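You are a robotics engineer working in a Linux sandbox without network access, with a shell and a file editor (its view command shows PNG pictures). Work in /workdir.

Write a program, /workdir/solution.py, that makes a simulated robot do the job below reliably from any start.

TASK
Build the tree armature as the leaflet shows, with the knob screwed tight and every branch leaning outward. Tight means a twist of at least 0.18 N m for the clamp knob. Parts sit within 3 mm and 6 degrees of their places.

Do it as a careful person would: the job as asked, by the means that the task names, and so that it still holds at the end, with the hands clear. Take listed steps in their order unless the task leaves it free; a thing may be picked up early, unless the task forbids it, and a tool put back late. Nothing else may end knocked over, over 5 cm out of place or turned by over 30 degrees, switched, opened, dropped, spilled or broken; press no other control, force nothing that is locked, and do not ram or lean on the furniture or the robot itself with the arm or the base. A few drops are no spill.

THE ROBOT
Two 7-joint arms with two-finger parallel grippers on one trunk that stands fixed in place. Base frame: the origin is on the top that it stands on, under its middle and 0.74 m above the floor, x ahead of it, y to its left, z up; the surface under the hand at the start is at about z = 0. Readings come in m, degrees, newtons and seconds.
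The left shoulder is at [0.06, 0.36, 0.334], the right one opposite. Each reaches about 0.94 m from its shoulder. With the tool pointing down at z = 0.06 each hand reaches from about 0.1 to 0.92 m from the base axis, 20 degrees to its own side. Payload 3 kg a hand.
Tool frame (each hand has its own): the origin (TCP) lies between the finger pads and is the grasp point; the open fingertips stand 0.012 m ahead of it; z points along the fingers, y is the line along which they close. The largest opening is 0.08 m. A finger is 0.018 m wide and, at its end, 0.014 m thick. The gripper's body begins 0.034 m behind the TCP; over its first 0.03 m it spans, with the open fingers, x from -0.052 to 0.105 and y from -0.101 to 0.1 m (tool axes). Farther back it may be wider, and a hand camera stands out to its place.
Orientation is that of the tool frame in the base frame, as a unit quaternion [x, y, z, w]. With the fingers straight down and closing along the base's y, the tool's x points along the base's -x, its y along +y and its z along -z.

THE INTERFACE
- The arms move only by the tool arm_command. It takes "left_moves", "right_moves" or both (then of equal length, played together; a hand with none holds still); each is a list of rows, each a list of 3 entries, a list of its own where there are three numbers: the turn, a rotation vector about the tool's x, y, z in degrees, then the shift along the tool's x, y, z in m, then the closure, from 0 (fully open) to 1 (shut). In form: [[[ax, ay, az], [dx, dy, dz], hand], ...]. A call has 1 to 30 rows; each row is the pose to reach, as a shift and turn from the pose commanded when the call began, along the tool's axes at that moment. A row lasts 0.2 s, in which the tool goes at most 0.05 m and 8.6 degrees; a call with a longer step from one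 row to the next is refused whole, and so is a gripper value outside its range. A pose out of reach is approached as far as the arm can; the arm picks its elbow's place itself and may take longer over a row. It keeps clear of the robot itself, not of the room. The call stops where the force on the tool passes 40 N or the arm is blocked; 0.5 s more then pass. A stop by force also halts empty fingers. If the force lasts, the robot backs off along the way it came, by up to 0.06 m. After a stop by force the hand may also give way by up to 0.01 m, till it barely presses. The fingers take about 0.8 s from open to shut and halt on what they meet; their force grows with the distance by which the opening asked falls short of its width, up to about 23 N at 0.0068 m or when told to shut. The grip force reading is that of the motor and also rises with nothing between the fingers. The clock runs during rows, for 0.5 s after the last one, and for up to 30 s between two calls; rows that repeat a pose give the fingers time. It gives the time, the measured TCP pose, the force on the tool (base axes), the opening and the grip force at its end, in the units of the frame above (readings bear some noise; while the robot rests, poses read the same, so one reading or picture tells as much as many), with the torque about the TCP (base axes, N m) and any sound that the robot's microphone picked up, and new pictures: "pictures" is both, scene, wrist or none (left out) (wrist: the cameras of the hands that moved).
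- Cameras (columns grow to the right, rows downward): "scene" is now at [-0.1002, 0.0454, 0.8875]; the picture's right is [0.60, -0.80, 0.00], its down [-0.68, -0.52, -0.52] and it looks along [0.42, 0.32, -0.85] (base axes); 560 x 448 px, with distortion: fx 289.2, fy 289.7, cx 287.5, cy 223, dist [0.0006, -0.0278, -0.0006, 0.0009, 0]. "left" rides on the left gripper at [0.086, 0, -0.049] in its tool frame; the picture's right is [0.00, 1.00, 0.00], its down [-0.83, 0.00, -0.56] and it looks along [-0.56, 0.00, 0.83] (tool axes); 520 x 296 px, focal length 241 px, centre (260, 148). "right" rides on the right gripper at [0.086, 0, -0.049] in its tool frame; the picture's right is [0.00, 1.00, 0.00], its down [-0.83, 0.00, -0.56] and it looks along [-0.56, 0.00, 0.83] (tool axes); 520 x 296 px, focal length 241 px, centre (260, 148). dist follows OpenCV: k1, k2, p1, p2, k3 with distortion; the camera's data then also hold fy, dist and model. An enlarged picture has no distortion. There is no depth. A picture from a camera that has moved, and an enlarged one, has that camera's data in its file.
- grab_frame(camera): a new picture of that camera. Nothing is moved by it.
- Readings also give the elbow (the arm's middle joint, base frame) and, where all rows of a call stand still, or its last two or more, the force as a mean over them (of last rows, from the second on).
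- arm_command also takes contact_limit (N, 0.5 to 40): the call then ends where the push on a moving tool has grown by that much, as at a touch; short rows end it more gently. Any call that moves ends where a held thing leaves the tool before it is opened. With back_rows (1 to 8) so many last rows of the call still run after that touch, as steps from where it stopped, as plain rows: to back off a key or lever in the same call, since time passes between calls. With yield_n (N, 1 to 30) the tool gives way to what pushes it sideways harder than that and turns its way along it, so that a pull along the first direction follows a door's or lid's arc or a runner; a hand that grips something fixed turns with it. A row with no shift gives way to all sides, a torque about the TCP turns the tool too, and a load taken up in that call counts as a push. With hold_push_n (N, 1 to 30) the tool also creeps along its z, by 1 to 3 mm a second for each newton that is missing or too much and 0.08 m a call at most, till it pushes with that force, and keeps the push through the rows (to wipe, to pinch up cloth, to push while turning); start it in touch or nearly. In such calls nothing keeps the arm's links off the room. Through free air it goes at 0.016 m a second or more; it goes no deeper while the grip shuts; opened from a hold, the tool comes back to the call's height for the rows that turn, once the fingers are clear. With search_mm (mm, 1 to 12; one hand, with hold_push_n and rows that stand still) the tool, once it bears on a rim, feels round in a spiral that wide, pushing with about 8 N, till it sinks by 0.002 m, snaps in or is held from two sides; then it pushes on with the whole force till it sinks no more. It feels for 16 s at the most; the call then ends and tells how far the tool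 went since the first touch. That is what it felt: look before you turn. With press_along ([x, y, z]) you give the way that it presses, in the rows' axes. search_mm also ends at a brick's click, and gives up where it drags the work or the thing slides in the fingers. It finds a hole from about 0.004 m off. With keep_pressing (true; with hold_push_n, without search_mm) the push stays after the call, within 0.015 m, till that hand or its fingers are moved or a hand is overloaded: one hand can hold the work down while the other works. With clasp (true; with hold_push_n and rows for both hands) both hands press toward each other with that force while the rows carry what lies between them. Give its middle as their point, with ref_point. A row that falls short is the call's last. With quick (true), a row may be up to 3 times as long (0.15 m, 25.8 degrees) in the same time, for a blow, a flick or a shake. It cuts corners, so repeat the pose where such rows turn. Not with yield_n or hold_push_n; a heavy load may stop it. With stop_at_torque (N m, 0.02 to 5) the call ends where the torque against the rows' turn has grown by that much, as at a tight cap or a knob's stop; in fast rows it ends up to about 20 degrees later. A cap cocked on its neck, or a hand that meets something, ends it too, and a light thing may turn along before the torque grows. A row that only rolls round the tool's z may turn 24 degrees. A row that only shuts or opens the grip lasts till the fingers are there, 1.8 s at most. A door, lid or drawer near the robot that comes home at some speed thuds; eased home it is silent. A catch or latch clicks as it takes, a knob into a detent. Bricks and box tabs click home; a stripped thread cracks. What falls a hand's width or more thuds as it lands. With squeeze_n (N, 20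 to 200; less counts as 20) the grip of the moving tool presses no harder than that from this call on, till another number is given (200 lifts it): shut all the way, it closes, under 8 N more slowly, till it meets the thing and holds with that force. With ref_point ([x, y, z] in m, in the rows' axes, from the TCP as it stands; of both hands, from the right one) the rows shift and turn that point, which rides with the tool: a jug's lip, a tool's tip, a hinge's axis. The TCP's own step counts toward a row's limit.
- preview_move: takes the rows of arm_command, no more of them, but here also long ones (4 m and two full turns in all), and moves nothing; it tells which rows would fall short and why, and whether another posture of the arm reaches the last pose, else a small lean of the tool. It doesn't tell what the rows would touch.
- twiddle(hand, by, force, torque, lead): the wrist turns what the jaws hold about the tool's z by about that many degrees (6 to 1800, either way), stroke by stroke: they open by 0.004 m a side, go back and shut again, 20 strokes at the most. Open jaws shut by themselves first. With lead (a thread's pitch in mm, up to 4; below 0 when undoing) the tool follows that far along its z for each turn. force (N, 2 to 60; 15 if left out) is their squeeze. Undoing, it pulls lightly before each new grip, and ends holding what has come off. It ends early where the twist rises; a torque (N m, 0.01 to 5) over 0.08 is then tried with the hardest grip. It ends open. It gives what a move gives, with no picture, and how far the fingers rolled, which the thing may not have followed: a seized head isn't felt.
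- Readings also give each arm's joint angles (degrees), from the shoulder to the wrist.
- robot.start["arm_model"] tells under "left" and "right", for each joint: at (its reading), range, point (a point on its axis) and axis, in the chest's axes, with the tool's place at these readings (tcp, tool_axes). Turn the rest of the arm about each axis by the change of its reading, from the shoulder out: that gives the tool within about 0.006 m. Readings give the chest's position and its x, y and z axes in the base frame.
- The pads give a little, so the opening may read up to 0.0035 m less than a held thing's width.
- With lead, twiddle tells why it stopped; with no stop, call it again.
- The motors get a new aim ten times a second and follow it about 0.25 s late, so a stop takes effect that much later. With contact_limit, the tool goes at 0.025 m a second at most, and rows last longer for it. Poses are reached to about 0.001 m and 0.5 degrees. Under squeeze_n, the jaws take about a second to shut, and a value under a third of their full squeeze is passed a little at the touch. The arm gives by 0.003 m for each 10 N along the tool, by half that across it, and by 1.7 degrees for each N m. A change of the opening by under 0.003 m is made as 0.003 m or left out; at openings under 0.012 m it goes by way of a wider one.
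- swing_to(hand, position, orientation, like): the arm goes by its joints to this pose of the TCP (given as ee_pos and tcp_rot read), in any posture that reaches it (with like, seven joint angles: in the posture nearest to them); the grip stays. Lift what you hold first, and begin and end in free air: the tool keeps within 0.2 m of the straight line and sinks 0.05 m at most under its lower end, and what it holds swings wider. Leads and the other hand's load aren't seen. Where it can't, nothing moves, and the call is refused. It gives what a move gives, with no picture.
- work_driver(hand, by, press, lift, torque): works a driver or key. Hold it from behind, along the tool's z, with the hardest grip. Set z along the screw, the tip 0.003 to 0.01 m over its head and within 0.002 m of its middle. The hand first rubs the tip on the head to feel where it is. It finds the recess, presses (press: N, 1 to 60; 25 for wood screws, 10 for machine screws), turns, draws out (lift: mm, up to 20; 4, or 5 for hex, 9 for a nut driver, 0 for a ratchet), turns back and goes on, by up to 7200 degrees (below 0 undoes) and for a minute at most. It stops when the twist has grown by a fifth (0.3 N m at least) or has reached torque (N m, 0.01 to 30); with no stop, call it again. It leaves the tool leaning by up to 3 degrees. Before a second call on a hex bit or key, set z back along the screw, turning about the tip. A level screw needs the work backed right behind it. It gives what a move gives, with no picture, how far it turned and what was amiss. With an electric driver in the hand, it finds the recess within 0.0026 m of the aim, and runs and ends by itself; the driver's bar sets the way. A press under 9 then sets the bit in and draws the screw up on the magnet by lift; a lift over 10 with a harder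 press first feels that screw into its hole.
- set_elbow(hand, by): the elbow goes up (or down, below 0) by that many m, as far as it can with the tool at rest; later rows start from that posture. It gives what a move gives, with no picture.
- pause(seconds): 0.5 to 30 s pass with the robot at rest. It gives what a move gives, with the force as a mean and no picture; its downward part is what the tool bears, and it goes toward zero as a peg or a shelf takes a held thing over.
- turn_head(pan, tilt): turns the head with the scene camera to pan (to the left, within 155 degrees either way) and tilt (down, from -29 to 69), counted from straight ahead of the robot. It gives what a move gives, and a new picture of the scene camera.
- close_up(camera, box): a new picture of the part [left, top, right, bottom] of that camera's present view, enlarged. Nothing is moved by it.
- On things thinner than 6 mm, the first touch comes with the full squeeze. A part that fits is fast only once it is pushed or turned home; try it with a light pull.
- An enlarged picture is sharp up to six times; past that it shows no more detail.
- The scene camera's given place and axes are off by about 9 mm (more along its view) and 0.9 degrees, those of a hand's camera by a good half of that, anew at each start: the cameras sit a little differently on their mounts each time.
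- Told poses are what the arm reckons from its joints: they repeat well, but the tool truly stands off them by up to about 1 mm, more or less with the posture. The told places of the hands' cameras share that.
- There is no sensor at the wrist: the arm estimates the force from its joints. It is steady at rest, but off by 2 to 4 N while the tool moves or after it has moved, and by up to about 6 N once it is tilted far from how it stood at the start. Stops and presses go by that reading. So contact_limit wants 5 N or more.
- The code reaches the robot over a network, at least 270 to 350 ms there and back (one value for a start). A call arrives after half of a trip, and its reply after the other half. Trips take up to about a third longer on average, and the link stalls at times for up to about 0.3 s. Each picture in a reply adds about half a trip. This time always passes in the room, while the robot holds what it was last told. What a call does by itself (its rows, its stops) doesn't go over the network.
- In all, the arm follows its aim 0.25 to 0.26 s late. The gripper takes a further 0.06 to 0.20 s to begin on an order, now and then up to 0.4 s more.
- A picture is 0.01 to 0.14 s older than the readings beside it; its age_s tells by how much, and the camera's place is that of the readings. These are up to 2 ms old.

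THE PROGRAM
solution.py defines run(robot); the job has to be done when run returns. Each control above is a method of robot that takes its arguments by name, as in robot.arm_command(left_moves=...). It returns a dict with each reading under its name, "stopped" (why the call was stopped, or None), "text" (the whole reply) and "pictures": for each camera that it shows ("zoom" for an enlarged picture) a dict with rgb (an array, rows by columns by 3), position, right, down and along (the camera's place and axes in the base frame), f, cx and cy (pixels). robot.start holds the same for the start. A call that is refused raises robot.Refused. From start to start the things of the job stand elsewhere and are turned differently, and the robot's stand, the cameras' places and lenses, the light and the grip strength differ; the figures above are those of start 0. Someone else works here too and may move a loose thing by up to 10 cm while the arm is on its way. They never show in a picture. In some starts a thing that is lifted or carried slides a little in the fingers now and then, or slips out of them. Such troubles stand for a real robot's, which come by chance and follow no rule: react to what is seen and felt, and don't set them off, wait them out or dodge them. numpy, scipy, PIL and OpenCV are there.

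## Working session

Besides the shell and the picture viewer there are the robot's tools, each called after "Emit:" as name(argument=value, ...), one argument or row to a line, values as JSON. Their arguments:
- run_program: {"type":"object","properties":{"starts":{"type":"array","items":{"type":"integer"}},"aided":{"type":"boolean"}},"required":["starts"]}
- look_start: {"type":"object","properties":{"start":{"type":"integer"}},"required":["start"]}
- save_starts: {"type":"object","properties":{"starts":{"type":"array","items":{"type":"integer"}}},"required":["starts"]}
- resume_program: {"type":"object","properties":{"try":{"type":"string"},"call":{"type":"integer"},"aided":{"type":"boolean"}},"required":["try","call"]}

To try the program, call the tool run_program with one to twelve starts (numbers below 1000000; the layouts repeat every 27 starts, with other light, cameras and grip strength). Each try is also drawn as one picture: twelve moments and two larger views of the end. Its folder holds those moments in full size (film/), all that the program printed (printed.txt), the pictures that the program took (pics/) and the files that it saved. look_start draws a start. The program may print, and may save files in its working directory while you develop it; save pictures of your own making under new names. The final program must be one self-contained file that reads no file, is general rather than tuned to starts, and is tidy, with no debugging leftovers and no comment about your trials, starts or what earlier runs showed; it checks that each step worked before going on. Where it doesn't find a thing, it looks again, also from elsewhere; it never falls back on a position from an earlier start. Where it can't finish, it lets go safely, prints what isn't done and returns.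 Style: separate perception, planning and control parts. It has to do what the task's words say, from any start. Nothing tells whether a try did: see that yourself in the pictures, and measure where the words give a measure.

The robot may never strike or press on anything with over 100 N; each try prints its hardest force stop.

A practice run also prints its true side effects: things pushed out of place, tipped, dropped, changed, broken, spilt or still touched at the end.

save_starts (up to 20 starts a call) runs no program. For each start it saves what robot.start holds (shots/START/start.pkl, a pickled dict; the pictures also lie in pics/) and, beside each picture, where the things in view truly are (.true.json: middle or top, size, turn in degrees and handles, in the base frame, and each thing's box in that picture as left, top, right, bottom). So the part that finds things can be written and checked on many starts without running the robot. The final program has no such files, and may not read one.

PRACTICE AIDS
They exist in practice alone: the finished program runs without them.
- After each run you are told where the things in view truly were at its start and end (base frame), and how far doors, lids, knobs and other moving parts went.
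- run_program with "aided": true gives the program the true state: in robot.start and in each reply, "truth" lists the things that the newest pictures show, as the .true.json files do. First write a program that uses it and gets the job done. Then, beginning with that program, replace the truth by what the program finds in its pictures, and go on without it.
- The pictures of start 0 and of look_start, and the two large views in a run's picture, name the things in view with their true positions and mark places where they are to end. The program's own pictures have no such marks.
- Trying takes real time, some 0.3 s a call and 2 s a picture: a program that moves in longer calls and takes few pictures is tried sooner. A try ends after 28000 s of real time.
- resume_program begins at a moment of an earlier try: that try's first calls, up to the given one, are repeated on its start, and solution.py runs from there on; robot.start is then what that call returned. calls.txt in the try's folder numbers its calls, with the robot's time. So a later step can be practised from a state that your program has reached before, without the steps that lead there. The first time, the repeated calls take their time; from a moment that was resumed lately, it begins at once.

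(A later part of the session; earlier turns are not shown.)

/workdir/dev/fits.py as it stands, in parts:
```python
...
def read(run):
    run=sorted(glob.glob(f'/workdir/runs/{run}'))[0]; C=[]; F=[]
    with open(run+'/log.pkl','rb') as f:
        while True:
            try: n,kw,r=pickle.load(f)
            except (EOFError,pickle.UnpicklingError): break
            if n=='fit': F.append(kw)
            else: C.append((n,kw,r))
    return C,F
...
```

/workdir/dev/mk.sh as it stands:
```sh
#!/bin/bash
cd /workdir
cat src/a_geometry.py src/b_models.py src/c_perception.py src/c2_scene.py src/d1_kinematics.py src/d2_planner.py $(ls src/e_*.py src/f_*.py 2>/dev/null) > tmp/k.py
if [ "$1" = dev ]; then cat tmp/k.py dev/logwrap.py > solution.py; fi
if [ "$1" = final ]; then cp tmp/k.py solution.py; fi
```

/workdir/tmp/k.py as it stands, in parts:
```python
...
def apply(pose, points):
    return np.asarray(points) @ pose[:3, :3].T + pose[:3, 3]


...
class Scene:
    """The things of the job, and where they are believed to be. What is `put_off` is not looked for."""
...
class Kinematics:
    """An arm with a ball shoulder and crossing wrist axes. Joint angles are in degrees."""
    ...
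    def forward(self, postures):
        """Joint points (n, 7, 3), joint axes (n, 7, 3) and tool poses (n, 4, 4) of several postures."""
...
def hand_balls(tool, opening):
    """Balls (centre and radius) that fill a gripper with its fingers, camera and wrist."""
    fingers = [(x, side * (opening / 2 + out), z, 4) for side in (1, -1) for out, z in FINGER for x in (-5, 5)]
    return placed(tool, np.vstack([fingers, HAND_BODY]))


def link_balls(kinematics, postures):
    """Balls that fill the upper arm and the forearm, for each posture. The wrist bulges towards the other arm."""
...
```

```bash
cd /workdir; cat src/a_geometry.py src/b_models.py src/d1_kinematics.py
```

```text
"""Builds the tree armature: post, rings, hubs, spacer, knob and branches.

Lengths are in mm and poses are 4 x 4 matrices in the base frame. The file has
six parts: geometry, models, perception, planning, control and the job itself.
"""
import functools
import itertools

import cv2
import numpy as np
from scipy.spatial.transform import Rotation

X, Y, Z = np.eye(3)


# ------------------------------------------------------------------ geometry

def first(pair):
    return pair[0]


def frame(position=(0, 0, 0), rotation=np.eye(3)):
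    pose = np.zeros(np.shape(position)[:-1] + (4, 4)) + np.eye(4)
    pose[..., :3, :3], pose[..., :3, 3] = rotation, position
    return pose


def shift(x=0.0, y=0.0, z=0.0):
    return frame((x, y, z))


def turn(axis, degrees):
    return frame(rotation=spin(axis, np.radians(degrees)))


def spin(axis, angle):
    """Rotation matrices about one axis, for one angle or an array of them (radians)."""
    cross = np.cross(np.eye(3), axis)
    angle = np.asarray(angle)[..., None, None]
    return np.eye(3) + np.sin(angle) * cross + (1 - np.cos(angle)) * (cross @ cross)


def inverse(pose):
    return np.linalg.inv(pose)


def apply(pose, points):
    return np.asarray(points) @ pose[:3, :3].T + pose[:3, 3]


def unit(vectors):
    return vectors / np.maximum(np.linalg.norm(vectors, axis=-1, keepdims=True), 1e-9)


def nudge(step):
    """The pose change for a shift (mm) and a rotation vector (degrees), or for several such rows."""
    return frame(step[..., :3], Rotation.from_rotvec(step[..., 3:], degrees=True).as_matrix())


def difference(start, goal):
    """Shift and rotation vector that lead from one pose to another, in the first one's axes."""
    change = inverse(start) @ goal
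    return np.r_[change[:3, 3], Rotation.from_matrix(change[:3, :3]).as_rotvec(degrees=True)]


def between(start, goal, share):
    """The pose at a share of the straight way from one pose to another, or the poses at several shares."""
    return start @ nudge(np.multiply.outer(share, difference(start, goal)))


def distance(a, b):
    return np.linalg.norm(a[:3, 3] - b[:3, 3])


def raised(pose, height):
    return shift(z=height) @ pose


def heading(pose):
    return np.degrees(np.arctan2(pose[1, 0], pose[0, 0]))


def lean(pose):
    return np.degrees(np.arccos(np.clip(pose[2, 2], -1, 1)))


def pointing_down(x, y, z, yaw):
    """A tool pose with the fingers down and the camera towards the given direction."""
    return shift(x, y, z) @ turn(Z, yaw) @ turn(X, 180)


# -------------------------------------------------------------------- models

def rectangle(length, width):
    return np.array([(1, 1), (-1, 1), (-1, -1), (1, -1)]) * (length / 2, width / 2)


def circle(diameter, count=36):
    angles = np.arange(count) * 2 * np.pi / count
    return np.c_[np.cos(angles), np.sin(angles)] * diameter / 2


def level(outline, z):
    return np.c_[outline, np.full(len(outline), z)]


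class Shape:
    """Convex solids, and sample points along the edges that a camera can see.

    A row of `samples` holds a point, the edge's direction, the normals of the two faces
    that meet there and the point at which its visibility is tested. A smooth edge lies
    on a round wall and shows only where it is the outline. Each counts up to a range.
    """

    def __init__(self, spacing=2.5):
        self.spacing, self.range = spacing, np.inf
        self.samples, self.smooth, self.ranges = np.zeros((0, 5, 3)), np.zeros(0, bool), np.zeros(0)
        self.planes, self.first_planes, self.solids = np.zeros((0, 4)), [], []
        self.corners, self.middle, self.radius = np.zeros((0, 3)), np.zeros(3), 0.0

    def edge(self, a, b, one, other, smooth=False, offset=0):
        count = max(1, round(np.linalg.norm(b - a) / self.spacing) - 1)
        points = np.linspace(a, b, count + 2)[1:-1]
        rows = np.stack(np.broadcast_arrays(points, unit(b - a), one, other, points + offset), 1)
        self.samples = np.concatenate([self.samples, rows])
        self.smooth, self.ranges = np.r_[self.smooth, [smooth] * count], np.r_[self.ranges, [self.range] * count]

    def prism(self, outline, low, high, place=np.eye(4), edges=('foot', 'wall', 'top'), solid=True):
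        foot, top = apply(place, level(outline, low)), apply(place, level(outline, high))
        up = place[:3, 2]
        walls = unit(np.cross(np.roll(foot, -1, 0) - foot, up))
        for i in range(len(outline)):
            if 'foot' in edges:
                self.edge(foot[i - 1], foot[i], walls[i - 1], -up)
            if 'top' in edges:
                self.edge(top[i - 1], top[i], walls[i - 1], up)
            if 'wall' in edges:
                self.edge(foot[i], top[i], walls[i - 1], walls[i], smooth=len(outline) > 8)
        if solid:
            self.solid(foot, top)
        return self

    def solid(self, foot, top):
        up = unit(top[0] - foot[0])
        normals = np.vstack([unit(np.cross(np.roll(foot, -1, 0) - foot, up)), up, -up])
        self.first_planes.append(len(self.planes))
        self.planes = np.vstack([self.planes, np.c_[normals, (normals * np.vstack([foot, top[0], foot[0]])).sum(1)]])
        self.solids.append(np.vstack([foot, top]))
        self.corners = np.vstack(self.solids)
        self.middle = (self.corners.min(0) + self.corners.max(0)) / 2
        self.radius = np.linalg.norm(self.corners - self.middle, axis=1).max()

    def join(self, other, place):
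        samples = other.samples @ place[:3, :3].T
        samples[:, ::4] += place[:3, 3]
        self.samples = np.concatenate([self.samples, samples])
        self.smooth, self.ranges = np.r_[self.smooth, other.smooth], np.r_[self.ranges, other.ranges]
        for corners in other.solids:
            self.solid(*np.split(apply(place, corners), 2))

    def hole(self, mouth, z, bore=None, depth=0.0, up=Z):
        """The rim of a hole in the face at height z and, below it, the end of its chamfer."""
        rim = level(mouth, z)
        for i in range(len(rim)):
            self.edge(rim[i - 1], rim[i], up, up)
            if bore is not None:
                inner = level(bore, z - depth * up[2])
                self.edge(inner[i - 1], inner[i], up, up, offset=depth * up)
        return self

    def socket(self, outer, mouth, bore, low, high, at=(0, 0)):
        self.prism(rectangle(outer, outer) + at, low, high)
        return self.hole(rectangle(mouth, mouth) + at, high, rectangle(bore, bore) + at, (mouth - bore) / 2)

    def gap(self, points):
        """About how far points lie outside the nearest solid."""
        heights = points @ self.planes[:, :3].T - self.planes[:, 3]
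        return np.maximum.reduceat(heights, self.first_planes, axis=1).min(1)

    def hides(self, points, eye):
        """Which points are hidden from the eye by one of the solids."""
        inside = self.planes[:, 3] - 0.15 - points @ self.planes[:, :3].T
        slope = unit(eye - points) @ self.planes[:, :3].T
        reach = inside / np.where(np.abs(slope) < 1e-9, 1e-9, slope)
        enter = np.maximum.reduceat(np.where(slope < 0, reach, -np.inf), self.first_planes, axis=1)
        leave = np.minimum.reduceat(np.where(slope < 0, np.inf, reach), self.first_planes, axis=1)
        ahead = enter < np.linalg.norm(eye - points, axis=1)[:, None]
        return ((enter < leave) & (leave > 0.3) & ahead).any(1)

    def shown_to(self, eye):
        """Which of the edge samples an eye can see."""
        points, _, one, other, probes = np.moveaxis(self.samples, 1, 0)
        facing = [((eye - points) * normal).sum(1) > 0 for normal in (one, other)]
        shown = np.where(self.smooth, facing[0] != facing[1], facing[0] | facing[1])
        shown &= np.linalg.norm(eye - points, axis=1) < self.ranges
        shown[shown] = ~self.hides(probes[shown], eye)
        return shown


class Kind:
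    """A sort of thing: its shape, how it is spotted from above and how it is gripped.

    `inside` and `outside` are points that do and don't show its colour. It looks the same
    after a turn by `symmetry` degrees. `rests` are the turns in which it lies after a fall.
    If it may land on its head, `tip` is the turn from there that leaves it on its side.
    """

    def __init__(self, shape, colour=None, inside=(), outside=(), symmetry=360, grips=(), rests=(np.eye(4),),
                 tip=None):
        self.shape, self.colour, self.symmetry, self.grips, self.tip = shape, colour, symmetry, grips, tip
        self.inside, self.outside = np.array(inside, float), np.array(outside, float)
        self.rests = [raised(rest, -apply(rest, shape.corners)[:, 2].min(initial=0)) for rest in rests]

    def resting(self, pose):
        """The pose of resting on the table that is nearest to a pose."""
        rests = [rest @ turn(Z, angle) for rest in self.rests for angle in range(0, 360, self.symmetry)]
        rest = max(rests, key=lambda rest: rest[2, :3] @ pose[2, :3])
        rest = turn(Z, heading(pose @ inverse(rest))) @ rest
        return shift(*(apply(pose, self.shape.middle) - apply(rest, self.shape.middle))[:2]) @ rest

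    def settled(self, pose, tolerance=4):
        """The pose made exact if it is about one of resting on the table, else None."""
        rest, corners = self.resting(pose), self.shape.corners
        return rest if np.abs(apply(pose, corners) - apply(rest, corners)).max() < tolerance else None


def opening_for(width):
    return min(2 * width, width + 18, 80)


class Grip:
    """A tool pose in a thing's frame, the thing's width there, a price for choosing it
    and the jaws' opening round it. Caught askew, the thing may be wider by `spread`."""

    def __init__(self, pose, width, cost=0.0, opening=None, spread=0.0):
        self.pose, self.width, self.cost, self.spread = pose, width, cost, spread
        self.opening = opening or opening_for(width)

    def variant(self, tilt, narrow):
        """The grip leaning about its closing line, with the fingertips no deeper than before."""
        lift = 12 * np.cos(np.radians(tilt)) + 9 * abs(np.sin(np.radians(tilt))) - 12
        cost = self.cost + (tilt / 22) ** 2 + (tilt < 0) + 2 * narrow
        opening = self.width + self.spread + 7 if narrow else self.opening
        return Grip(self.pose @ shift(z=-lift) @ turn(Y, tilt), self.width, cost, opening, self.spread)


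def grips_round(z, width, step, start=0, cost=0.0):
    return [Grip(pointing_down(0, 0, z, yaw), width, cost) for yaw in range(start, 360, step)]


def side_grips(place, width, cost=0.0):
    """Grips for a square rod that has fallen over, from each of its sides."""
    return [Grip(place @ turn(Z, side) @ frame((0, 14 + extra - width / 2, 0), np.c_[-Z, X, -Y]),
                 width, 3.5 + cost + extra, width + 13) for side in range(0, 360, 90) for extra in (0, 2)]


def square_ring(side):
    corners = rectangle(side, side)
    return np.vstack([corners, (corners + np.roll(corners, 1, 0)) / 2])


def make_board():
    shape = Shape(7).prism(rectangle(169.4, 169.4), 0, 20).prism(rectangle(90, 90), 20, 24, edges=('top',))
    shape.spacing = 2.5
    shape.socket(25.6, 19.6, 16.3, 24, 45)
    inside = np.vstack([square_ring(110), square_ring(155)])
    outside = np.vstack([square_ring(70), square_ring(205)])
    return Kind(shape, 'wood', level(inside, 20), level(outside, 20), 90, grips_round(44, 25.6, 90))


def make_post():
    square = rectangle(15.7, 15.7)
    shape = Shape().prism(square, 0, 20.2).prism(rectangle(28, 28), 20.2, 24.2)
    shape.prism(circle(8, 12), 141.2, 152.8, edges=('wall', 'top'))
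    shape.prism(square, 24.2, 141.2, edges=('top',))
    shape.spacing = 5
    shape.prism(square, 24.2, 141.2, edges=('wall',), solid=False)
    grips = grips_round(125, 16, 90)
    for z, cost in ((105, 0), (125, 1), (65, 2)):
        grips += side_grips(shift(z=z), 16, cost)
    return Kind(shape, 'grey', np.outer(range(5, 140, 10), Z), symmetry=90, grips=grips, rests=[turn(Y, 93)])


def make_ring(diameter):
    shape = Shape().prism(circle(diameter), 1, 15, edges=('foot', 'wall')).hole(circle(diameter - 2), 16)
    shape.spacing = 1.5
    shape.hole(rectangle(19.2, 19.2), 16, rectangle(16.6, 16.6), 1.3)
    inside, outside = circle(diameter - 7, 16), np.vstack([circle(diameter + 10, 16), circle(4, 6)])
    return Kind(shape, 'brown', level(inside, 16), level(outside, 16), 90, grips_round(17, diameter, 30))


def make_hub(colour, count, radius, grips, axis, tip):
    """A hub. It comes to lie on its side by a turn about the axis."""
    shape = Shape().socket(26, 19.2, 16.6, 0, 20).hole(rectangle(21, 21), 0, rectangle(16.6, 16.6), 2.2, -Z)
    inside = [square_ring(22)]
    for at in circle(2 * radius, count):
        shape.socket(18, 12.5, 10, 0, 20, at)
        arm = level(rectangle(radius - 22, 10) + (radius / 2 + 2, 0), 0)
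        arm = apply(turn(Z, np.degrees(np.arctan2(at[1], at[0]))), arm)[:, :2]
        shape.prism(arm, 0, 13.5, edges=('top',) if count > 2 else ()).hole(arm, 0, up=-Z)
        inside += [square_ring(14) + at, [at * 0.55]]
    inside = np.vstack(inside)
    around = np.vstack([circle(size, 24) for size in (44, 64, 84, 2 * radius + 36)])
    outside = around[np.abs(shape.gap(level(around, 10)) - 12) < 6]
    rests = [turn(axis, angle) for angle in (0, 90, 180)]
    return Kind(shape, colour, level(inside, 18), level(outside, 18), 360 // count, grips, rests, turn(axis, tip))


def make_four_way_hub():
    """It is gripped across its middle, between the arms. On its side, it stands on two of them."""
    grips = grips_round(18, 36.5, 90, 45)
    grips += [Grip(FACE_DOWN @ raised(grip.pose, 3), grip.width, spread=4) for grip in grips]
    return make_hub('green', 4, 43, grips, unit(X + Y), 90)


def make_two_way_hub():
    grips = grips_round(18, 26, 180) + grips_round(18, 70, 180, 90, cost=2)
    grips += [Grip(FACE_DOWN @ grip.pose, grip.width, grip.cost) for grip in grips]
    grips += [Grip(turn(Z, side) @ frame((0, 3, 10), np.c_[-Z, X, -Y]), 70, 3.5) for side in (0, 180)]
    return make_hub('yellow', 2, 26, grips, X, 80)


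def make_spacer():
    shape = Shape().socket(24, 19.2, 16.6, 0, 30)
    shape.hole(rectangle(19.2, 19.2), 0, rectangle(16.6, 16.6), 1.3, -Z)
    inside = np.vstack([square_ring(18), square_ring(8)])
    grips = grips_round(24, 24, 90) + side_grips(shift(z=20), 24)
    return Kind(shape, 'dark', level(inside, 26), level(circle(46, 16), 26), 90, grips, [np.eye(4), turn(Y, 90)])


def make_knob():
    shape = Shape().prism(circle(22.5, 24), 0, 8, edges=('foot', 'wall')).prism(circle(30), 8, 20)
    shape.hole(circle(8, 16), 20).hole(circle(10.4, 20), 0, up=-Z)
    inside = np.vstack([circle(23, 12), circle(10, 4)])
    grips = grips_round(19, 30, 30) + [Grip(shift(z=4) @ turn(Z, yaw), 30) for yaw in range(0, 360, 60)]
    for roll in range(0, 90, 15):
        grips += side_grips(shift(z=14) @ turn(Z, roll), 30)
    rests = [np.eye(4), turn(Y, 90), turn(Y, 180)]
    return Kind(shape, 'dark', level(inside, 16), level(circle(44, 16), 16), 15, grips, rests, turn(Y, 80))


def make_branch(pieces, holds):
    """A square rod that bends towards +x; a piece is its length and its angle from upright.

    Standing, it is gripped from above at a hold (x, z and the camera's side); lying, from the side that is up.
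    """
    shape, start, inside = Shape(), np.zeros(3), []
    grips = [Grip(pointing_down(x, 0, z, yaw), 9, 0 if yaw else 2) for x, z, yaw in holds]
    for i, (length, angle) in enumerate(pieces):
        place = frame(start) @ turn(Y, angle)
        shape.spacing = 1.3
        shape.prism(rectangle(9, 9), 0, length, place, ('foot',) * (i == 0) + ('top',) * (i == len(pieces) - 1))
        shape.spacing = 3
        shape.prism(rectangle(9, 9), 0, length, place, ('wall',), solid=False)
        start = apply(place, length * Z)
        inside += [apply(place, share * length * Z) for share in (0.1, 0.3, 0.5, 0.7, 0.9)]
        grips += side_grips(place @ shift(z=length - 17), 9, 0 if i else 2)
    shape.spacing, shape.range = 1, 170
    shape.prism(rectangle(9, 9), 0, 1, edges=('foot',), solid=False)
    return Kind(shape, 'grey', inside, grips=grips, rests=[turn(X, 90), turn(X, -90)])


def make_holder():
    shape = Shape(7).prism(rectangle(280, 73), 0, 22)
    shape.spacing, shape.range = 2.5, 250
    for slot in SLOTS:
        shape.hole(rectangle(10.4, 10.4) + slot[:2, 3], 22)
    along = np.arange(-130, 131, 20)
    inside = [(u, v) for u in along for v in (-28, 28)]
    outside = [(u, v) for u in along for v in (-50, 50)] + [(u, v) for u in (-152, 152) for v in range(-25, 26, 10)]
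    return Kind(shape, 'brown', level(inside, 22), level(outside, 22), 180)


def make_leaflet():
    """A sheet on a stand, facing -y. It is spotted by the boards that are printed on it."""
    sheet = shift(y=-96.5) @ turn(X, 63)
    shape = Shape(5)
    side = np.array([(-96.5, 0), (96.5, 0), (96.5, 200), (40, 268)])
    shape.prism(side, -210, 210, frame(rotation=np.c_[Y, Z, X]), edges=())
    shape.prism(rectangle(420, 297) + (0, 148.5), -1, 0, sheet, ('top',), solid=False)
    for patch in ([(112, 29), (188, 29), (188, 106), (112, 106)], [(5, 44), (59, 20), (97, 52), (48, 73)],
                  [(-198, 191), (-143, 169), (-102, 200), (-158, 222)]):
        shape.prism(np.array(patch), -1, 0, sheet, ('top',), solid=False)
    inside = {40: (-160, -70, -28, 25, 78, 122, 178), 92: (122, 135, 165, 178), 174: (-75, -22, 22, 78, 124, 172)}
    outside = {40: (-105, -3, 103, 198), 92: (-180, -120, -95, -5, 10, 95, 198), 174: (-195, -102, 0, 103, 195)}
    inside, outside = (apply(sheet, [(u, v, 0) for v in rows for u in rows[v]]) for rows in (inside, outside))
    return Kind(shape, 'wood', inside, outside)


def make_fingers(opening):
    """The two fingers in the tool's frame, a little oversize."""
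    shape = Shape()
    for side in (1, -1):
        for width, thick, out, low, high in ((20, 16, 7.5, -13, 13), (24, 20, 16, -36, -10)):
            shape.prism(rectangle(width, thick) + (0, side * (opening / 2 + out)), low, high, edges=())
    return shape


SLOTS = [shift(x, -8.5, 5) for x in range(-120, 71, 38)]
BOARD, HOLDER, LEAFLET, POST = make_board(), make_holder(), make_leaflet(), make_post()
RINGS = [make_ring(diameter) for diameter in (58, 48, 38)]
FACE_DOWN = shift(z=20) @ turn(X, 180)
HUBS = FOUR_WAY_HUB, TWO_WAY_HUB = make_four_way_hub(), make_two_way_hub()
SPACER, KNOB = make_spacer(), make_knob()
LONG_BRANCH = make_branch([(43, 0), (45.5, 58), (39, 29)], holds=[(12, 50, 0), (49, 86, 180)])
SHORT_BRANCH = make_branch([(43, 0), (40.4, 40)], holds=[(10, 55, 0), (12, 57.5, 180)])
END_FOR_END = shift(z=43) @ turn(Y, 40) @ turn(X, 180) @ shift(z=-43)


class Thing:
    """One thing. It rides with its carrier, if it has one. Its pose is None while unknown.

    `local` is its pose on the carrier, and `seat` the one in which it was put there. `missed_at`
    are the poses in which it was missed since it was last gripped, `likely` those in which it
    may end if it slips, and `views` the pictures in which it was found again.
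    """

    def __init__(self, name, kind, carrier=None, local=None):
        self.name, self.kind, self.shape = name, kind, kind.shape
        self.carrier, self.local, self.seat = carrier, local, local
        self.missed_at, self.likely, self.views = [], [], []

    @property
    def pose(self):
        if self.carrier is None:
            return self.local
        return None if self.carrier.pose is None else self.carrier.pose @ self.local

    @pose.setter
    def pose(self, pose):
        self.local = pose if self.carrier is None else inverse(self.carrier.pose) @ pose

    @property
    def middle(self):
        return apply(self.pose, self.shape.middle)

    @property
    def corners(self):
        return apply(self.pose, self.shape.corners)

    @property
    def root(self):
        """The thing on the table that this one stands on, or itself."""
        return self.carrier.root if isinstance(self.carrier, Thing) else self

    def rides_on(self, other):
        return self is other or (isinstance(self.carrier, Thing) and self.carrier.rides_on(other))

    def put(self, carrier, seat):
        self.carrier, self.local, self.seat = carrier, seat, seat

    def hand_to(self, carrier):
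        self.put(carrier, inverse(carrier.pose) @ self.pose)

    def lose(self):
        if self.pose is not None:
            self.missed_at.append(self.pose)
            self.put(None, None)

    def gap(self, points):
        return self.shape.gap(apply(inverse(self.pose), points))


# ------------------------------------------------------------------ planning

def angle_about(axis, u, v):
    """The angle that turns u towards v about the axis."""
    return np.arctan2(np.cross(u, v) @ axis, (u * v).sum(-1) - (u @ axis) * (v @ axis))


def two_angles(a, b, u, v, branch):
    """Angles about a and b such that turning u about b, then about a, gives v."""
    ab, normal = a @ b, np.cross(a, b)
    middle = (((v @ a) - ab * (u @ b))[:, None] * a + ((u @ b) - ab * (v @ a))[:, None] * b) / (1 - ab ** 2)
    with np.errstate(invalid='ignore'):
        middle += (branch * np.sqrt((u * u).sum(-1) - (middle * middle).sum(-1)))[:, None] * unit(normal)
    return angle_about(a, middle, v), angle_about(b, u, middle)


def rotate(rotations, vectors):
    return (rotations @ vectors[..., None])[..., 0]


class Kinematics:
    """An arm with a ball shoulder and crossing wrist axes. Joint angles are in degrees."""

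    def __init__(self, start, side):
        model = start['arm_model'][side]
        chest = frame(1000 * np.array(start['chest position']), np.array(start['chest axes']).T)
        axes = Rotation.from_matrix(np.array(model['tool_axes']).T).as_matrix()
        self.rest = np.array(model['at'], float)
        self.low, self.high = np.array(model['range'], float).T
        self.points = apply(chest, 1000 * np.array(model['point']))
        self.axes = unit(np.array(model['axis']) @ chest[:3, :3].T)
        self.tool = chest @ frame(1000 * np.array(model['tcp']), axes)
        self.shoulder = self.points[0]

    def forward(self, postures):
        """Joint points (n, 7, 3), joint axes (n, 7, 3) and tool poses (n, 4, 4) of several postures."""
        angles = np.radians(np.atleast_2d(postures) - self.rest)
        poses = np.tile(np.eye(4), (len(angles), 1, 1))
        joints, axes = [], []
        for axis, point, angle in zip(self.axes, self.points, angles.T):
            joints.append(poses[:, :3, :3] @ point + poses[:, :3, 3])
            axes.append(poses[:, :3, :3] @ axis)
            poses[:, :3, :3] = poses[:, :3, :3] @ spin(axis, angle)
            poses[:, :3, 3] = joints[-1] - poses[:, :3, :3] @ point
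        return np.stack(joints, 1), np.stack(axes, 1), poses @ self.tool

    def postures(self, goal):
        """All postures that reach a tool pose, swept over the angle of the last joint."""
        a, (shoulder, _, _, elbow, wrist, _, flange) = self.axes, self.points
        rolls = np.radians(np.arange(self.low[6], self.high[6], 2.0) - self.rest[6])
        q7, wrist_side, shoulder_side = (g.ravel() for g in np.meshgrid(rolls, (1, -1), (1, -1)))
        change = goal @ inverse(self.tool)
        whole = change[:3, :3] @ spin(a[6], -q7)
        reach = apply(change, flange) + whole @ (wrist - flange) - shoulder
        fore, upper = wrist - elbow, shoulder - elbow
        lengths = np.linalg.norm(fore), np.linalg.norm(upper)
        with np.errstate(invalid='ignore'):
            bend = np.arccos((fore @ fore + upper @ upper - (reach * reach).sum(-1)) / (2 * np.prod(lengths)))
        folded = angle_about(a[3], fore, upper)
        q4 = folded - np.sign(folded) * bend
        back = rotate(whole.transpose(0, 2, 1), -reach)
        q5, q6 = two_angles(a[4], a[5], back, spin(a[3], -q4) @ upper - fore, wrist_side)
        ball = whole @ (spin(a[3], q4) @ spin(a[4], q5) @ spin(a[5], q6)).transpose(0, 2, 1)
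        q1, q2 = two_angles(a[0], a[1], np.tile(a[2], (len(q7), 1)), ball @ a[2], shoulder_side)
        last = (spin(a[0], q1) @ spin(a[1], q2)).transpose(0, 2, 1) @ ball
        q3 = angle_about(a[2], a[1], last @ a[1])
        found = np.degrees(np.c_[q1, q2, q3, q4, q5, q6, q7]) + self.rest
        found = (found - self.low) % 360 + self.low
        return found[((found > self.low + 2) & (found < self.high - 2)).all(1)]

    def strain(self, postures):
        """How awkward postures are: near a joint's limit, twisted, or with the arm or the wrist straight."""
        margin = np.minimum(postures - self.low, self.high - postures)
        margin[:, 3] = np.minimum(2 * margin[:, 3], postures[:, 3] - 30)
        twist = (postures[:, 2] / 60) ** 2 + (postures[:, 2] / 80) ** 8 + (postures[:, 4] / 70) ** 2
        straight = np.maximum(1 - np.abs(postures[:, 5]) / 20, 0)
        return 2 * np.maximum(24 / np.maximum(margin, 0.5) - 1, 0).sum(1) + twist + straight

    def roll_axis(self, tool):
        """The axis of the last joint, with the tool in this pose."""
        return (tool @ inverse(self.tool))[:3, :3] @ self.axes[6]
```

```bash
cd /workdir; ls runs/029_start227 runs/029_start227/film; tail -30 runs/029_start227/printed.txt | cut -c1-220; cat dev/logwrap.py
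```

```text
runs/029_start227:
calls.txt
film
film.png
log.pkl
pics
printed.txt
solution.py
trace.txt

runs/029_start227/film:
00_0s.png
01_39s.png
02_88s.png
03_142s.png
04_202s.png
05_282s.png
06_395s.png
07_543s.png
08_709s.png
09_897s.png
10_1054s.png
11_1186s.png
Trying again: the left hand did not get through: stopped in row 10 (left hand): the arm was blocked; the commanded pose is now the measured one
Trying again: the two-way hub is out of reach
clock 1186 wall 1835 calls 544


# ---- development wrapper (not part of the final program)
import pickle as _pickle, traceback as _tb, time as _time
np.set_printoptions(precision=1, suppress=True, linewidth=200)
class _Log:
    def __init__(s, robot):
        s._r = robot; s.start = robot.start; s.Refused = robot.Refused; s._f = open('log.pkl', 'wb'); s._t = open('trace.txt', 'w'); s.n = -1; s.clock = 0; s._w('start', {}, robot.start)
    def say(s, *a): print('%d %.0fs' % (s.n, s.clock), *a, file=s._t, flush=True)
    def _w(s, name, kw, r):
        if name != 'fit': s.n += 1
        if isinstance(r, dict):
            s.clock = r.get('clock', s.clock)
            r = dict(r); r['pictures'] = {k: dict(p, rgb=cv2.imencode('.png', p['rgb'], [cv2.IMWRITE_PNG_COMPRESSION, 1])[1]) for k, p in (r.get('pictures') or {}).items()}
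        _pickle.dump((name, kw, r), s._f); s._f.flush()
    def __getattr__(s, name):
        def call(**kw):
            try: r = getattr(s._r, name)(**kw)
            except s.Refused as e:
                s._w(name, kw, str(e)); s.say('REFUSED', name, e); raise
            s._w(name, kw, r)
            if r.get('stopped') and not kw.get('contact_limit'): s.say('STOPPED', name, r['stopped'][:150])
            if name == 'set_elbow': s.say('  elbow', np.array(r[kw['hand'] + '_joint angles']))
            if 'fall short' in r['text']: s.say('  preview', r['text'][:200])
            for line in r['text'].split('\n'):
                if any(w in line for w in ('thud', 'click', 'crack', 'sound', 'leant')): s.say('SOUND', line[:120])
            return r
        return call
def _hook(cls, name, after):
    f = getattr(cls, name)
    def g(*a, **k):
        try: r = f(*a, **k)
        except Trouble as e:
            if not getattr(e, 'told', 0): _L.say('TROUBLE', name, e); e.told = 1
            raise
        after(r, *a, **k); return r
    setattr(cls, name, g)
def _state(h): r = h.link.reading; return 'at %s F %s w %.1f' % (h.pose[:3, 3], np.array(r[h.side + '_contact_force']), h.opening)
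def _install():
    fit0 = fit; last = []
    def fit1(*a, **k): m = fit0(*a, **k); last.append(m); return m
    globals()['fit'] = fit1
    refit0 = Scene.refit
    def refit1(s, view, thing, slack, pivot=None, whole=False):
        before = thing.pose; snap = [t.pose for t in s.things]; last.clear()
        ok = refit0(s, view, thing, slack, pivot, whole); m = max(last, key=lambda m: m.support); p = before if pivot is None else pivot
        _L._w('fit', dict(n=view.n, mount=view.camera.mount, white=view.camera.white, tool=view.tool, opening=view.opening, poses=snap, thing=s.things.index(thing), slack=slack, pivot=pivot, whole=whole,
                          members=[i for i, t in enumerate(s.things) if (t.rides_on(thing) if whole else t is thing)], result=m.pose, support=m.support, held=isinstance(thing.carrier, Hand)), None)
        _L.say('  fit', 'held' if isinstance(thing.carrier, Hand) else '', thing.name, '%.2f/%d' % (m.support, m.count), difference(p, m.pose @ inverse(before) @ p), 'at', m.pose[:3, 3], '' if ok else 'FAILED'); return ok
    Scene.refit = refit1
    def looked(v, h, *a, **k): v.n = _L.n; v.opening = h.opening
    _hook(Hand, 'look', looked)
    _hook(Hand, 'glide', lambda r, h, g, *a, **k: np.abs(difference(h.pose, g)).max() > 0.6 and _L.say('  glide err', difference(g, h.pose)))
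    _hook(Hand, 'feel', lambda r, h, g, *a, **k: _L.say('  feel err', difference(g, h.pose), _state(h), (r or '')[:60]))
    _hook(Hand, 'hop', lambda r, h, g, q: np.abs(q - h.link.reading[h.side + '_joint angles']).max() > 12 and _L.say('  swing', q, h.link.reading[h.side + '_joint angles']))
    _hook(Hand, 'screw', lambda r, h, *a, **k: _L.say('  screw', r, _state(h), h.link.reading['stopped']))
    _hook(Job, 'reach', lambda r, j, p, *a, **k: _L.say('REACH', p.name, r.hand.side, 'tilt %.0f yaw %.0f cost %.1f' % (180 - lean(r.goal), heading(r.goal), r.cost), np.array(r.hand.link.reading[r.hand.side + '_joint angles'])))
    _hook(Hand, 'grasp', lambda r, h, *a: _L.say('  grip', r, _state(h), h.link.reading[h.side + '_gripper_force']))
    _hook(Job, 'insert', lambda r, j, h, st, seat, *a: _L.say('INSERT', st.part.name, r, a, 'tilt %.0f' % (180 - lean(h.pose)), difference(st.pose(seat, st.release), st.part.pose)))
    _hook(Hand, 'order', lambda *a, **k: None)
    _hook(Job, 'take', lambda *a, **k: None)
    _hook(Job, 'search', lambda r, j, *a, **k: None)
    _hook(Job, 'tighten', lambda r, j: _L.say('TIGHT', j.scene.knob.local[:3, 3]))
    _hook(Job, 'make_room', lambda r, j, p, *a: _L.say('MADE ROOM', p.name))
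    _hook(Job, 'follow', lambda r, j, ro: r or _L.say('NOWAY', ro.hand.side, ro.cost, ro.goal is not None and ro.goal[:3, 3]))
    _hook(Job, 'mount', lambda r, j, st: _L.say('MOUNTED', st.part.name, 'wall %.0f' % (_time.time() - _T0)))
    _hook(Scene, 'find', lambda r, s, v, *a: v and _L.say('FIND', [(t.name[:9], t.pose[:2, 3].round()) for t in dict.fromkeys(x[1] for x in r) if t.pose is not None], 'missing', [t.name for t in s.missing()]))
    recover0 = Scene.recover
    def recover1(s, views, part, least):
        snap = [t.pose for t in s.things]; last.clear(); t0 = _time.time(); recover0(s, views, part, least)
        _L._w('fit', dict(n=-1, recover=_L.n, views=[(v.n, v.camera.mount, v.camera.white, v.tool, v.opening) for v in views], poses=snap, thing=s.things.index(part), likely=part.likely, missed=part.missed_at, result=part.pose, least=least), None)
        top = sorted(last, key=lambda m: -m.support)[:4]
        _L.say('RECOVER', part.name, len(views), part.pose is not None and '%s lean %.0f' % (part.middle, lean(part.pose)), ['%.2f/%d %s' % (m.support, m.count, apply(m.pose, part.shape.middle).round()) for m in top], '%.0fs' % (_time.time() - t0))
    Scene.recover = recover1
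    def drop(h, when):
        key = (h.load.name, when) if h.load else None
        if key in _DROPS:
            _DROPS.remove(key); _L.say('INJECTED DROP', key, h.load.middle)
            for c in (1 - min(h.opening + 25, 80) / 80, 1): h.link.call('arm_command', **{h.side + '_moves': [[[0, 0, 0], [0, 0, 0], c]] * 3})
            h.play([h.aim])
    swing0, load0 = Job.swing, Job.sight_load
    def swing1(j, ro):
        r = swing0(j, ro); h = ro.hand; drop(h, 'arrive')
        if h.load and (h.load.name, 'gap') in _DROPS and np.linalg.norm((h.pose - j.scene.board.pose)[:2, 3]) < 130:
            if (h.load.name, 'skip') in _DROPS: _DROPS.remove((h.load.name, 'skip')); return r
            L = j.scene.leaflet.pose; u = np.clip(apply(inverse(L), j.scene.board.middle)[0], -150, 150)
            at = apply(L, (u + _RNG.uniform(-30, 30), -96.5 + 5, 0)); goal = frame((at - h.load.middle) * (1, 1, 0)) @ h.aim
            if h.can_follow([goal]): h.glide(goal)
            drop(h, 'gap')
        return r
    _hook(Hand, 'raise_elbow', lambda r, h: drop(h, 'high'))
    _hook(Planner, 'can_swing', lambda r, p, h, *q: r or _L.say('  no direct swing' if len(q) == 2 else '  NO STONES', h.side, h.posture, q[-1], p.overstep(h, np.linspace(h.posture, q[-1], 10))))
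    def load1(j, h): drop(h, 'hover'); return load0(j, h)
    Job.swing, Job.sight_load = swing1, load1
    glide0 = Hand.glide
    def glide1(h, g, *a):
        lifting = h.load is not None and getattr(h, 'fresh', 0); h.fresh = 0
        if lifting and (h.load.name, 'low') in _DROPS: glide0(h, raised(h.aim, 40)); drop(h, 'low')
        r = glide0(h, g, *a)
        if lifting and (h.load.name, 'side') in _DROPS:
            a = _RNG.uniform(0, 6.3); glide0(h, shift(9 * np.cos(a), 9 * np.sin(a), _RNG.uniform(-30, 20)) @ h.aim @ turn(Y, _RNG.uniform(-8, 8))); drop(h, 'side')
        if lifting: drop(h, 'lift')
        return r
    Hand.glide = glide1
    _hook(Hand, 'grasp', lambda r, h, *a: setattr(h, 'fresh', r))
    _hook(Job, 'set_down', lambda r, j, st: _L.say('SET DOWN', st.part.name, st.part.pose is not None and st.part.middle))
    _hook(Scene, 'verify', lambda r, s, v, t: t.views and _L.say('  verified', t.name, r, t.middle, 'lean %.0f' % lean(t.pose)))
    def flip(j, part, when):
        if (part.name, when) not in _DROPS: return
        _DROPS.remove((part.name, when)); j.search()
        def lay(axis, angle, release, rough):
            rest = turn(axis, angle) @ shift(z=-10); rest = raised(rest, -apply(rest, part.shape.corners)[:, 2].min())
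            seats = [frame(apply(seat, part.shape.middle) * (1, 1, 0)) @ turn(Z, heading(seat) + yaw) @ rest @ turn(Z, roll)
                     for seat in j.planner.setting_down(part).seats for yaw in (0, 45) for roll in range(0, 360, part.kind.symmetry)]
            j.set_down(Step(part, TABLE, [q for q in seats if q[0, 3] > 210] or seats, 0, HOVER, release=release, rough=rough))
        _L.say('INJECTED FLIP', part.name)
        if part.kind is FOUR_WAY_HUB: lay(unit(X + Y), 90, 0, False); lay(X, 180, 8, False)
        elif _RNG.random() < 0.6: lay(Y, 120, 25, True); j.search()
        else: lay(X, 80, 5, True); j.search()
        if lean(part.pose) > 135 and _RNG.random() < 0.35: part.pose = part.pose @ FACE_DOWN; part.views, part.missed_at = [], []; _L.say('FLIP HIDDEN')
        elif part.kind is FOUR_WAY_HUB: part.lose()
        _L.say('FLIP DONE')
    mount0, board0 = Job.mount, Job.place_board
    def mount1(j, st):
        flip(j, st.part, 'late'); mount0(j, st)
        if _STOP and st.part is j.scene.upper_hub: j.sight(min(j.hands.values(), key=lambda h: distance(h.pose, st.part.pose)), st.part); j.withdraw(); raise StopIteration
    def board1(j):
        for part in (j.scene.lower_hub, j.scene.upper_hub): flip(j, part, 'early')
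        board0(j)
    Job.mount, Job.place_board = mount1, board1
_STOP = True
TIME_LIMIT = 1700
_PLANS = {}
_DROPS = []
_RANDOM = [1]
_run = run
def run(robot):
    global _L, _T0, _RNG
    _T0 = _time.time(); _L = _Log(robot); _install()
    _DROPS.extend(_PLANS.get(int(round(abs(sum(robot.start['right_ee_pos']) + 2 * sum(robot.start['left_ee_pos'])) * 200)), []))
    _RNG = _rng = np.random.default_rng(int(abs(sum(robot.start['right_ee_pos']) + 2 * sum(robot.start['left_ee_pos'])) * 1e4))
    if _RANDOM:
        _DROPS.extend([('four-way hub', str(_rng.choice(['early', 'late', 'late']))), ('two-way hub', str(_rng.choice(['early', 'late', 'late'])))])
    _L.say('PLAN', _DROPS)
    try: _run(_L)
    except StopIteration: pass
    except Exception: _L.say(_tb.format_exc()); print(_tb.format_exc()[-100:])
    print('clock %.0f wall %.0f calls %d' % (_L.clock, _time.time() - _T0, _L.n))
```

View /workdir/runs/029_start227/film.png

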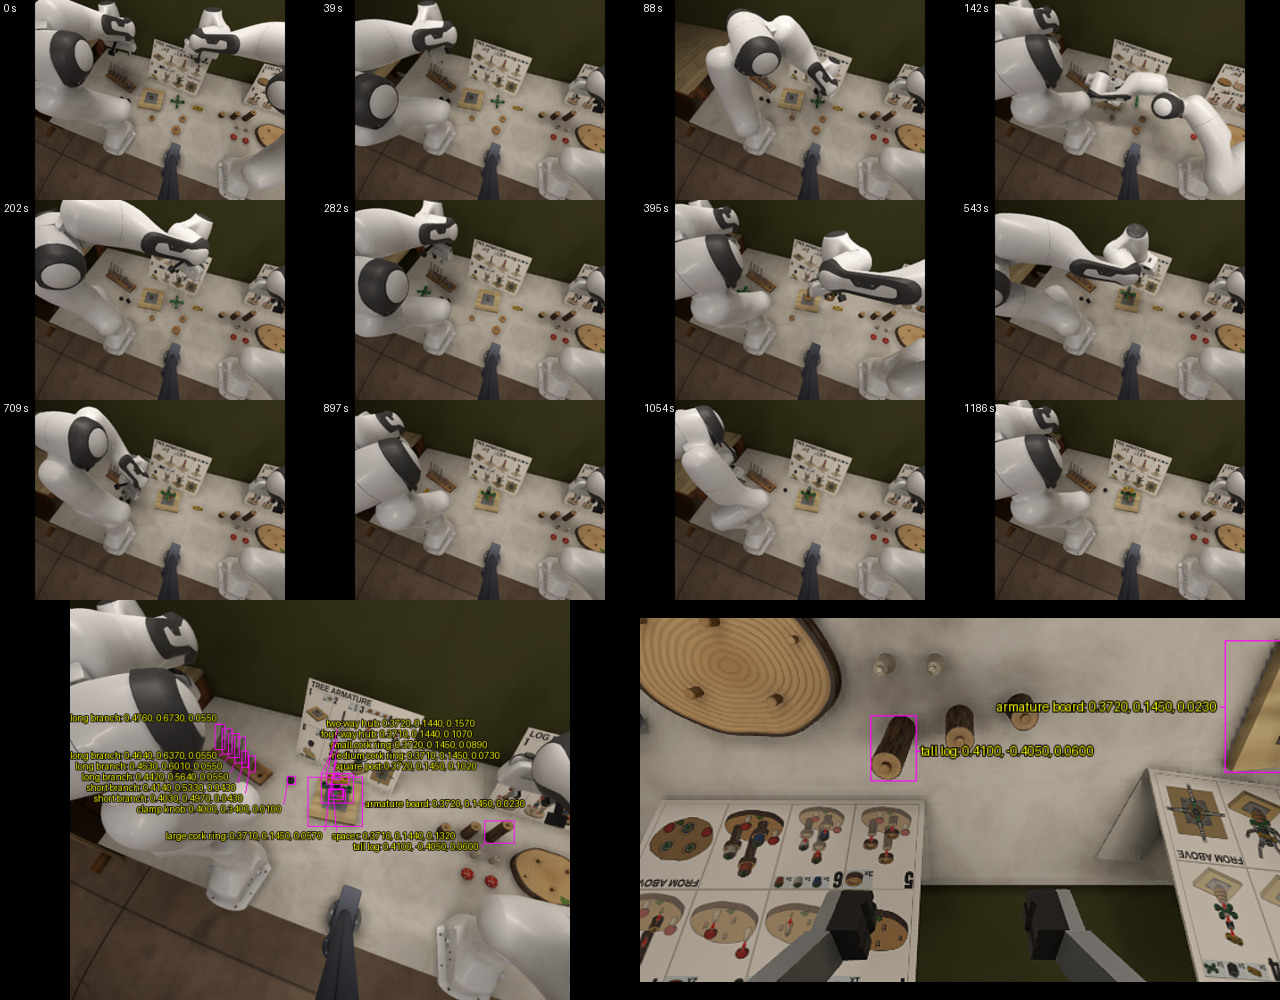

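```bash
cd /workdir; ls runs/*/log.pkl | wc -l; ls runs/*/log.pkl | sed 's/runs\///; s/\/log.pkl//' | tr '\n' ' '; cat dev/fits.py; head -c 1500 runs/027_start14/calls.txt; df -h . | tail -1
```

```text
139
004_start3 005_start3 006_start10 007_start10 008_start10 009_start10 012_start27 012_start28 012_start29 012_start31 012_start32 012_start33 012_start34 012_start36 012_start38 012_start39 013_start1 013_start2 013_start7 013_start9 014_start0 014_start1 014_start10 014_start3 014_start5 014_start8 017_start0 017_start1 017_start2 017_start3 017_start4 017_start6 017_start7 017_start8 018_start0 018_start1 018_start2 018_start3 018_start36 018_start38 018_start39 018_start4 018_start5 018_start6 018_start7 018_start8 019_start0 019_start3 019_start38 019_start39 019_start4 019_start5 019_start7 019_start8 020_start54 020_start55 020_start58 020_start59 020_start60 020_start62 020_start63 020_start64 020_start65 020_start66 020_start67 021_start82 021_start83 021_start84 021_start85 021_start86 021_start87 021_start88 021_start90 021_start91 021_start93 021_start94 022_start84 022_start86 022_start87 022_start91 022_start93 023_start108 023_start109 023_start110 023_start111 023_start112 023_start113 023_start114 023_start115 023_start116 023_start117 023_start118 023_start119 024_start137 024_start138 024_start139 024_start140 024_start141 024_start142 024_start143 024_start144 024_start145 024_start146 024_start147 024_start148 025_start162 025_start163 025_start164 025_start165 025_start166 025_start167 025_start169 025_start173 025_start174 025_start175 026_start189 026_start190 026_start191 026_start192 026_start193 026_start194 026_start195 026_start196 028_start216 028_start217 028_start218 028_start219 028_start220 028_start221 028_start222 028_start223 029_start224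 029_start225 029_start226 029_start227 029_start228 029_start229 029_start230 029_start231 import sys,time,pickle,os; sys.path.insert(0,'/workdir/dev'); sys.path.insert(0,'/workdir/tmp')
import cv2,glob,numpy as np
import k,draw
from k import *
np.set_printoptions(precision=1,suppress=True,linewidth=200)
def read(run):
    run=sorted(glob.glob(f'/workdir/runs/{run}'))[0]; C=[]; F=[]
    with open(run+'/log.pkl','rb') as f:
        while True:
            try: n,kw,r=pickle.load(f)
            except (EOFError,pickle.UnpicklingError): break
            if n=='fit': F.append(kw)
            else: C.append((n,kw,r))
    return C,F
class Cam: pass
def view_of(C,f):
    p=dict(C[f['n']][2]['pictures']['zoom']); p['rgb']=cv2.imdecode(p['rgb'],1); c=Cam(); c.mount,c.white=f['mount'],f['white']
    return View(p,c,f['tool'],f['opening'])
def setup(f):
    sc=Scene()
    for t,p in zip(sc.things,f['poses']): t.carrier=None; t.local=p
    t=sc.things[f['thing']]; mem=[sc.things[i] for i in f['members']]; shape=Shape()
    for m in mem: shape.join(m.shape,inverse(t.pose)@m.pose)
    return sc,t,shape,sc.known(*mem)
NAMES=[t.name for t in Scene().things]
def show(C,f,pose=None,s=1.3,txt=''):
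    v=view_of(C,f); sc,t,shape,others=setup(f); im=draw.base(v,s); draw.dots(im,k,v,shape,f['result'] if pose is None else pose,others,s)
    cv2.putText(im,f"{f['n']} {t.name} {f['support']:.2f} {txt}",(4,16),0,0.55,(255,0,0),2); return im
def truth_of(C,n,name):
    return [t for t in C[n][2].get('truth') or [] if name.split()[0] in t['name'] and name.split()[-1] in t['name']]
if __name__=='__main__':
    ims=[]
    for a in sys.argv[1:]:
        run,*ns=a.split(':'); C,F=read(run)
        for n in ns:
            n,_,nm=n.partition('/'); ims+=[show(C,f) for f in F if f['n']==int(n) and nm in NAMES[f['thing']]][-1:]
    draw.grid(ims,2)
1 1.8 s arm_command
2 3.9 s swing_to
3 4.3 s preview_move
4 6.5 s arm_command
5 8.1 s arm_command
6 11.0 s swing_to
7 11.4 s preview_move
8 12.8 s arm_command
9 13.2 s close_up
10 14.9 s arm_command
11 18.0 s swing_to
12 18.4 s preview_move
13 19.9 s arm_command
14 20.3 s close_up
15 22.0 s arm_command
16 27.2 s swing_to
17 27.6 s preview_move
18 29.0 s arm_command
19 29.4 s close_up
20 31.0 s arm_command
21 35.2 s swing_to
22 35.5 s preview_move
23 37.0 s arm_command
24 38.5 s arm_command
25 40.9 s swing_to
26 41.2 s preview_move
27 42.7 s arm_command
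28 43.0 s close_up
29 44.7 s arm_command
30 47.9 s swing_to
31 48.2 s preview_move
32 49.7 s arm_command
33 50.1 s close_up
34 51.8 s arm_command
35 54.5 s swing_to
36 54.8 s preview_move
37 56.7 s arm_command
38 57.0 s close_up
39 59.1 s arm_command
40 65.2 s swing_to
41 65.5 s preview_move
42 68.0 s arm_command
43 68.4 s close_up
44 78.2 s arm_command
45 82.9 s swing_to
46 83.3 s preview_move
47 86.0 s arm_command
48 87.9 s arm_command
49 88.2 s close_up
50 91.2 s arm_command
51 95.6 s arm_command
52 97.5 s arm_command
53 99.4 s arm_command
54 102.3 s arm_command
55 106.0 s swing_to
56 106.4 s preview_move
57 109.1 s arm_command
58 113.6 s arm_command
59 115.3 s arm_command
60 117.1 s arm_command
61 121.0 s arm_command
62 122.9 s swing_to
63 123.3 s preview_move
64 124.7 s arm_command
65 126.2 s arm_command
66 130.2 s swing_to
67 130.6 s preview_move
68 133.1 s arm_command
69 134.9 s arm_command
70 135.3 s close_up
71 137.4 s/dev/vda        252G  5.9G   76G   8% /
```

View /workdir/runs/029_start227/film/02_88s.png

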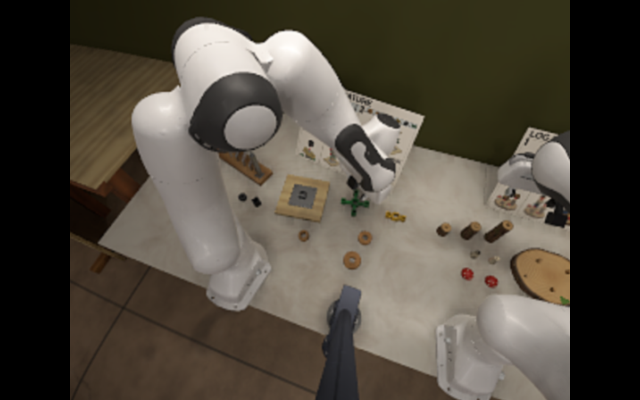

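```bash
cd /workdir; dev/mk.sh; cat > dev/t_left.py <<'E'
from fits import *
import glob,os
for d in sorted(glob.glob('/workdir/runs/0[12]*/log.pkl')):
    run=d.split('/')[-2]
    if run[:3] not in sys.argv[1:]: continue
    C,F=read(run); kin=Kinematics(C[0][2],'left'); best=(0,0,0,0)
    for i,(n,kw,r) in enumerate(C):
        if not isinstance(r,dict) or 'left_ee_pos' not in r: continue
        q=np.array(r['left_joint angles']); tool=kin.forward(q)[2][0]
        b=np.vstack([hand_balls(tool,80),link_balls(kin,q)[0]])
        m=b[:,2]-b[:,3]<270
        if m.any():
            j=(b[m,1]+b[m,3]).argmax(); v=b[m][j]
            if v[1]+v[3]>best[0]: best=(round(v[1]+v[3]),round(v[2]-v[3]),round(v[0]),i)
    sc=F[-1]['poses'] if F else []
    S=Scene(); ys=[]
    if F:
        for t,p in zip(S.things,F[0]['poses']):
            if p is not None: ys.append(apply(p,t.shape.corners)[:,1].max())
    print(run,best,'things to',round(max(ys)) if ys else None, end=' | ')
E
cd dev; time python t_left.py 023 024 025 026 028 029
```

```text
023_start108 (853, 206, 467, 299) things to 779 | 023_start109 (759, 121, 416, 293) things to 674 | 023_start110 (723, 230, 526, 340) things to 639 | 023_start111 (799, 149, 456, 323) things to 715 | 023_start112 (777, 205, 510, 400) things to 712 | 023_start113 (847, 206, 501, 330) things to 784 | 023_start114 (758, 205, 533, 351) things to 706 | 023_start115 (729, 231, 526, 293) things to 644 | 023_start116 (725, 204, 482, 320) things to 663 | 023_start117 (771, 230, 486, 321) things to 686 | 023_start118 (783, 197, 655, 540) things to 677 | 023_start119 (764, 205, 527, 298) things to 709 | 024_start137 (727, 215, 485, 372) things to 639 | 024_start138 (855, 195, 96, 548) things to 715 | 024_start139 (775, 125, 511, 507) things to 712 | 024_start140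 (848, 206, 500, 379) things to 786 | 024_start141 (789, 225, 440, 492) things to 706 | 024_start142 (733, 150, 563, 367) things to 644 | 024_start143 (728, 198, 490, 360) things to 663 | 024_start144 (826, 195, 431, 498) things to 686 | 024_start145 (748, 205, 459, 338) things to 677 | 024_start146 (771, 232, 501, 328) things to 710 | 024_start147 (1000, 251, 331, 659) things to 782 | 024_start148 (776, 146, 524, 384) things to 670 | 025_start162 (822, 211, 325, 91) things to 779 | 025_start163 (767, 234, 419, 378) things to 674 | 025_start164 (641, 121, 328, 258) things to 639 | 025_start165 (832, 201, 505, 520) things to 715 | 025_start166 (813, 257, 188, 0) things to 713 | 025_start167 (847, 205, 501, 379) things to 785 | 025_start169 (734, 234, 527, 385) things to 645 | 025_start173 (765, 128, 507, 369) things to 710 | 025_start174 (873, 228, 439, 388) things to 782 | 025_start175 (750, 232, 463, 333) things to 670 | 026_start189 (922, 265, 106, 346) things to 779 | 026_start190 (767, 229, 433, 380) things to 674 | 026_start191 (720, 201, 233, 254) things to 639 | 026_start192 (800, 151, 456, 397) things to 715 | 026_start193 (720, 81, 247, 58) things to 712 | 026_start194 (834, 265, 64, 0) things to 784 | 026_start195 (773, 209, 323, 462) things to 706 | 026_start196 (729, 149, 528, 420) things to 644 | 028_start216 (860, 191, 200, 326) things to 779 | 028_start217 (612, 269, 368, 0) things to 675 | 028_start218 (715, 243, 321, 357) things to 640 | 028_start219 (886, 129, 413, 66) things to 715 | 028_start220 (797, 191, 315, 386) things to 711 | 028_start221 (1001, 139, 196, 60) things to 784 | 028_start222 (552, 247, 404, 85) things to 709 | 028_start223 (744, 262, 306, 66) things to 644 | 029_start224 (874, 144, 125, 257) things to 663 | 029_start225 (535, 240, 408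, 75) things to 686 | 029_start226 (824, 234, 329, 329) things to 677 | 029_start227 (991, 153, 249, 328) things to 710 | 029_start228 (886, 230, 385, 357) things to 783 | 029_start229 (670, 256, 286, 295) things to 670 | 029_start230 (890, 153, -38, 457) things to 718 | 029_start231 (821, 205, 170, 220) things to 613 | 
real	0m21.490s
user	0m19.622s
sys	0m1.159s
```

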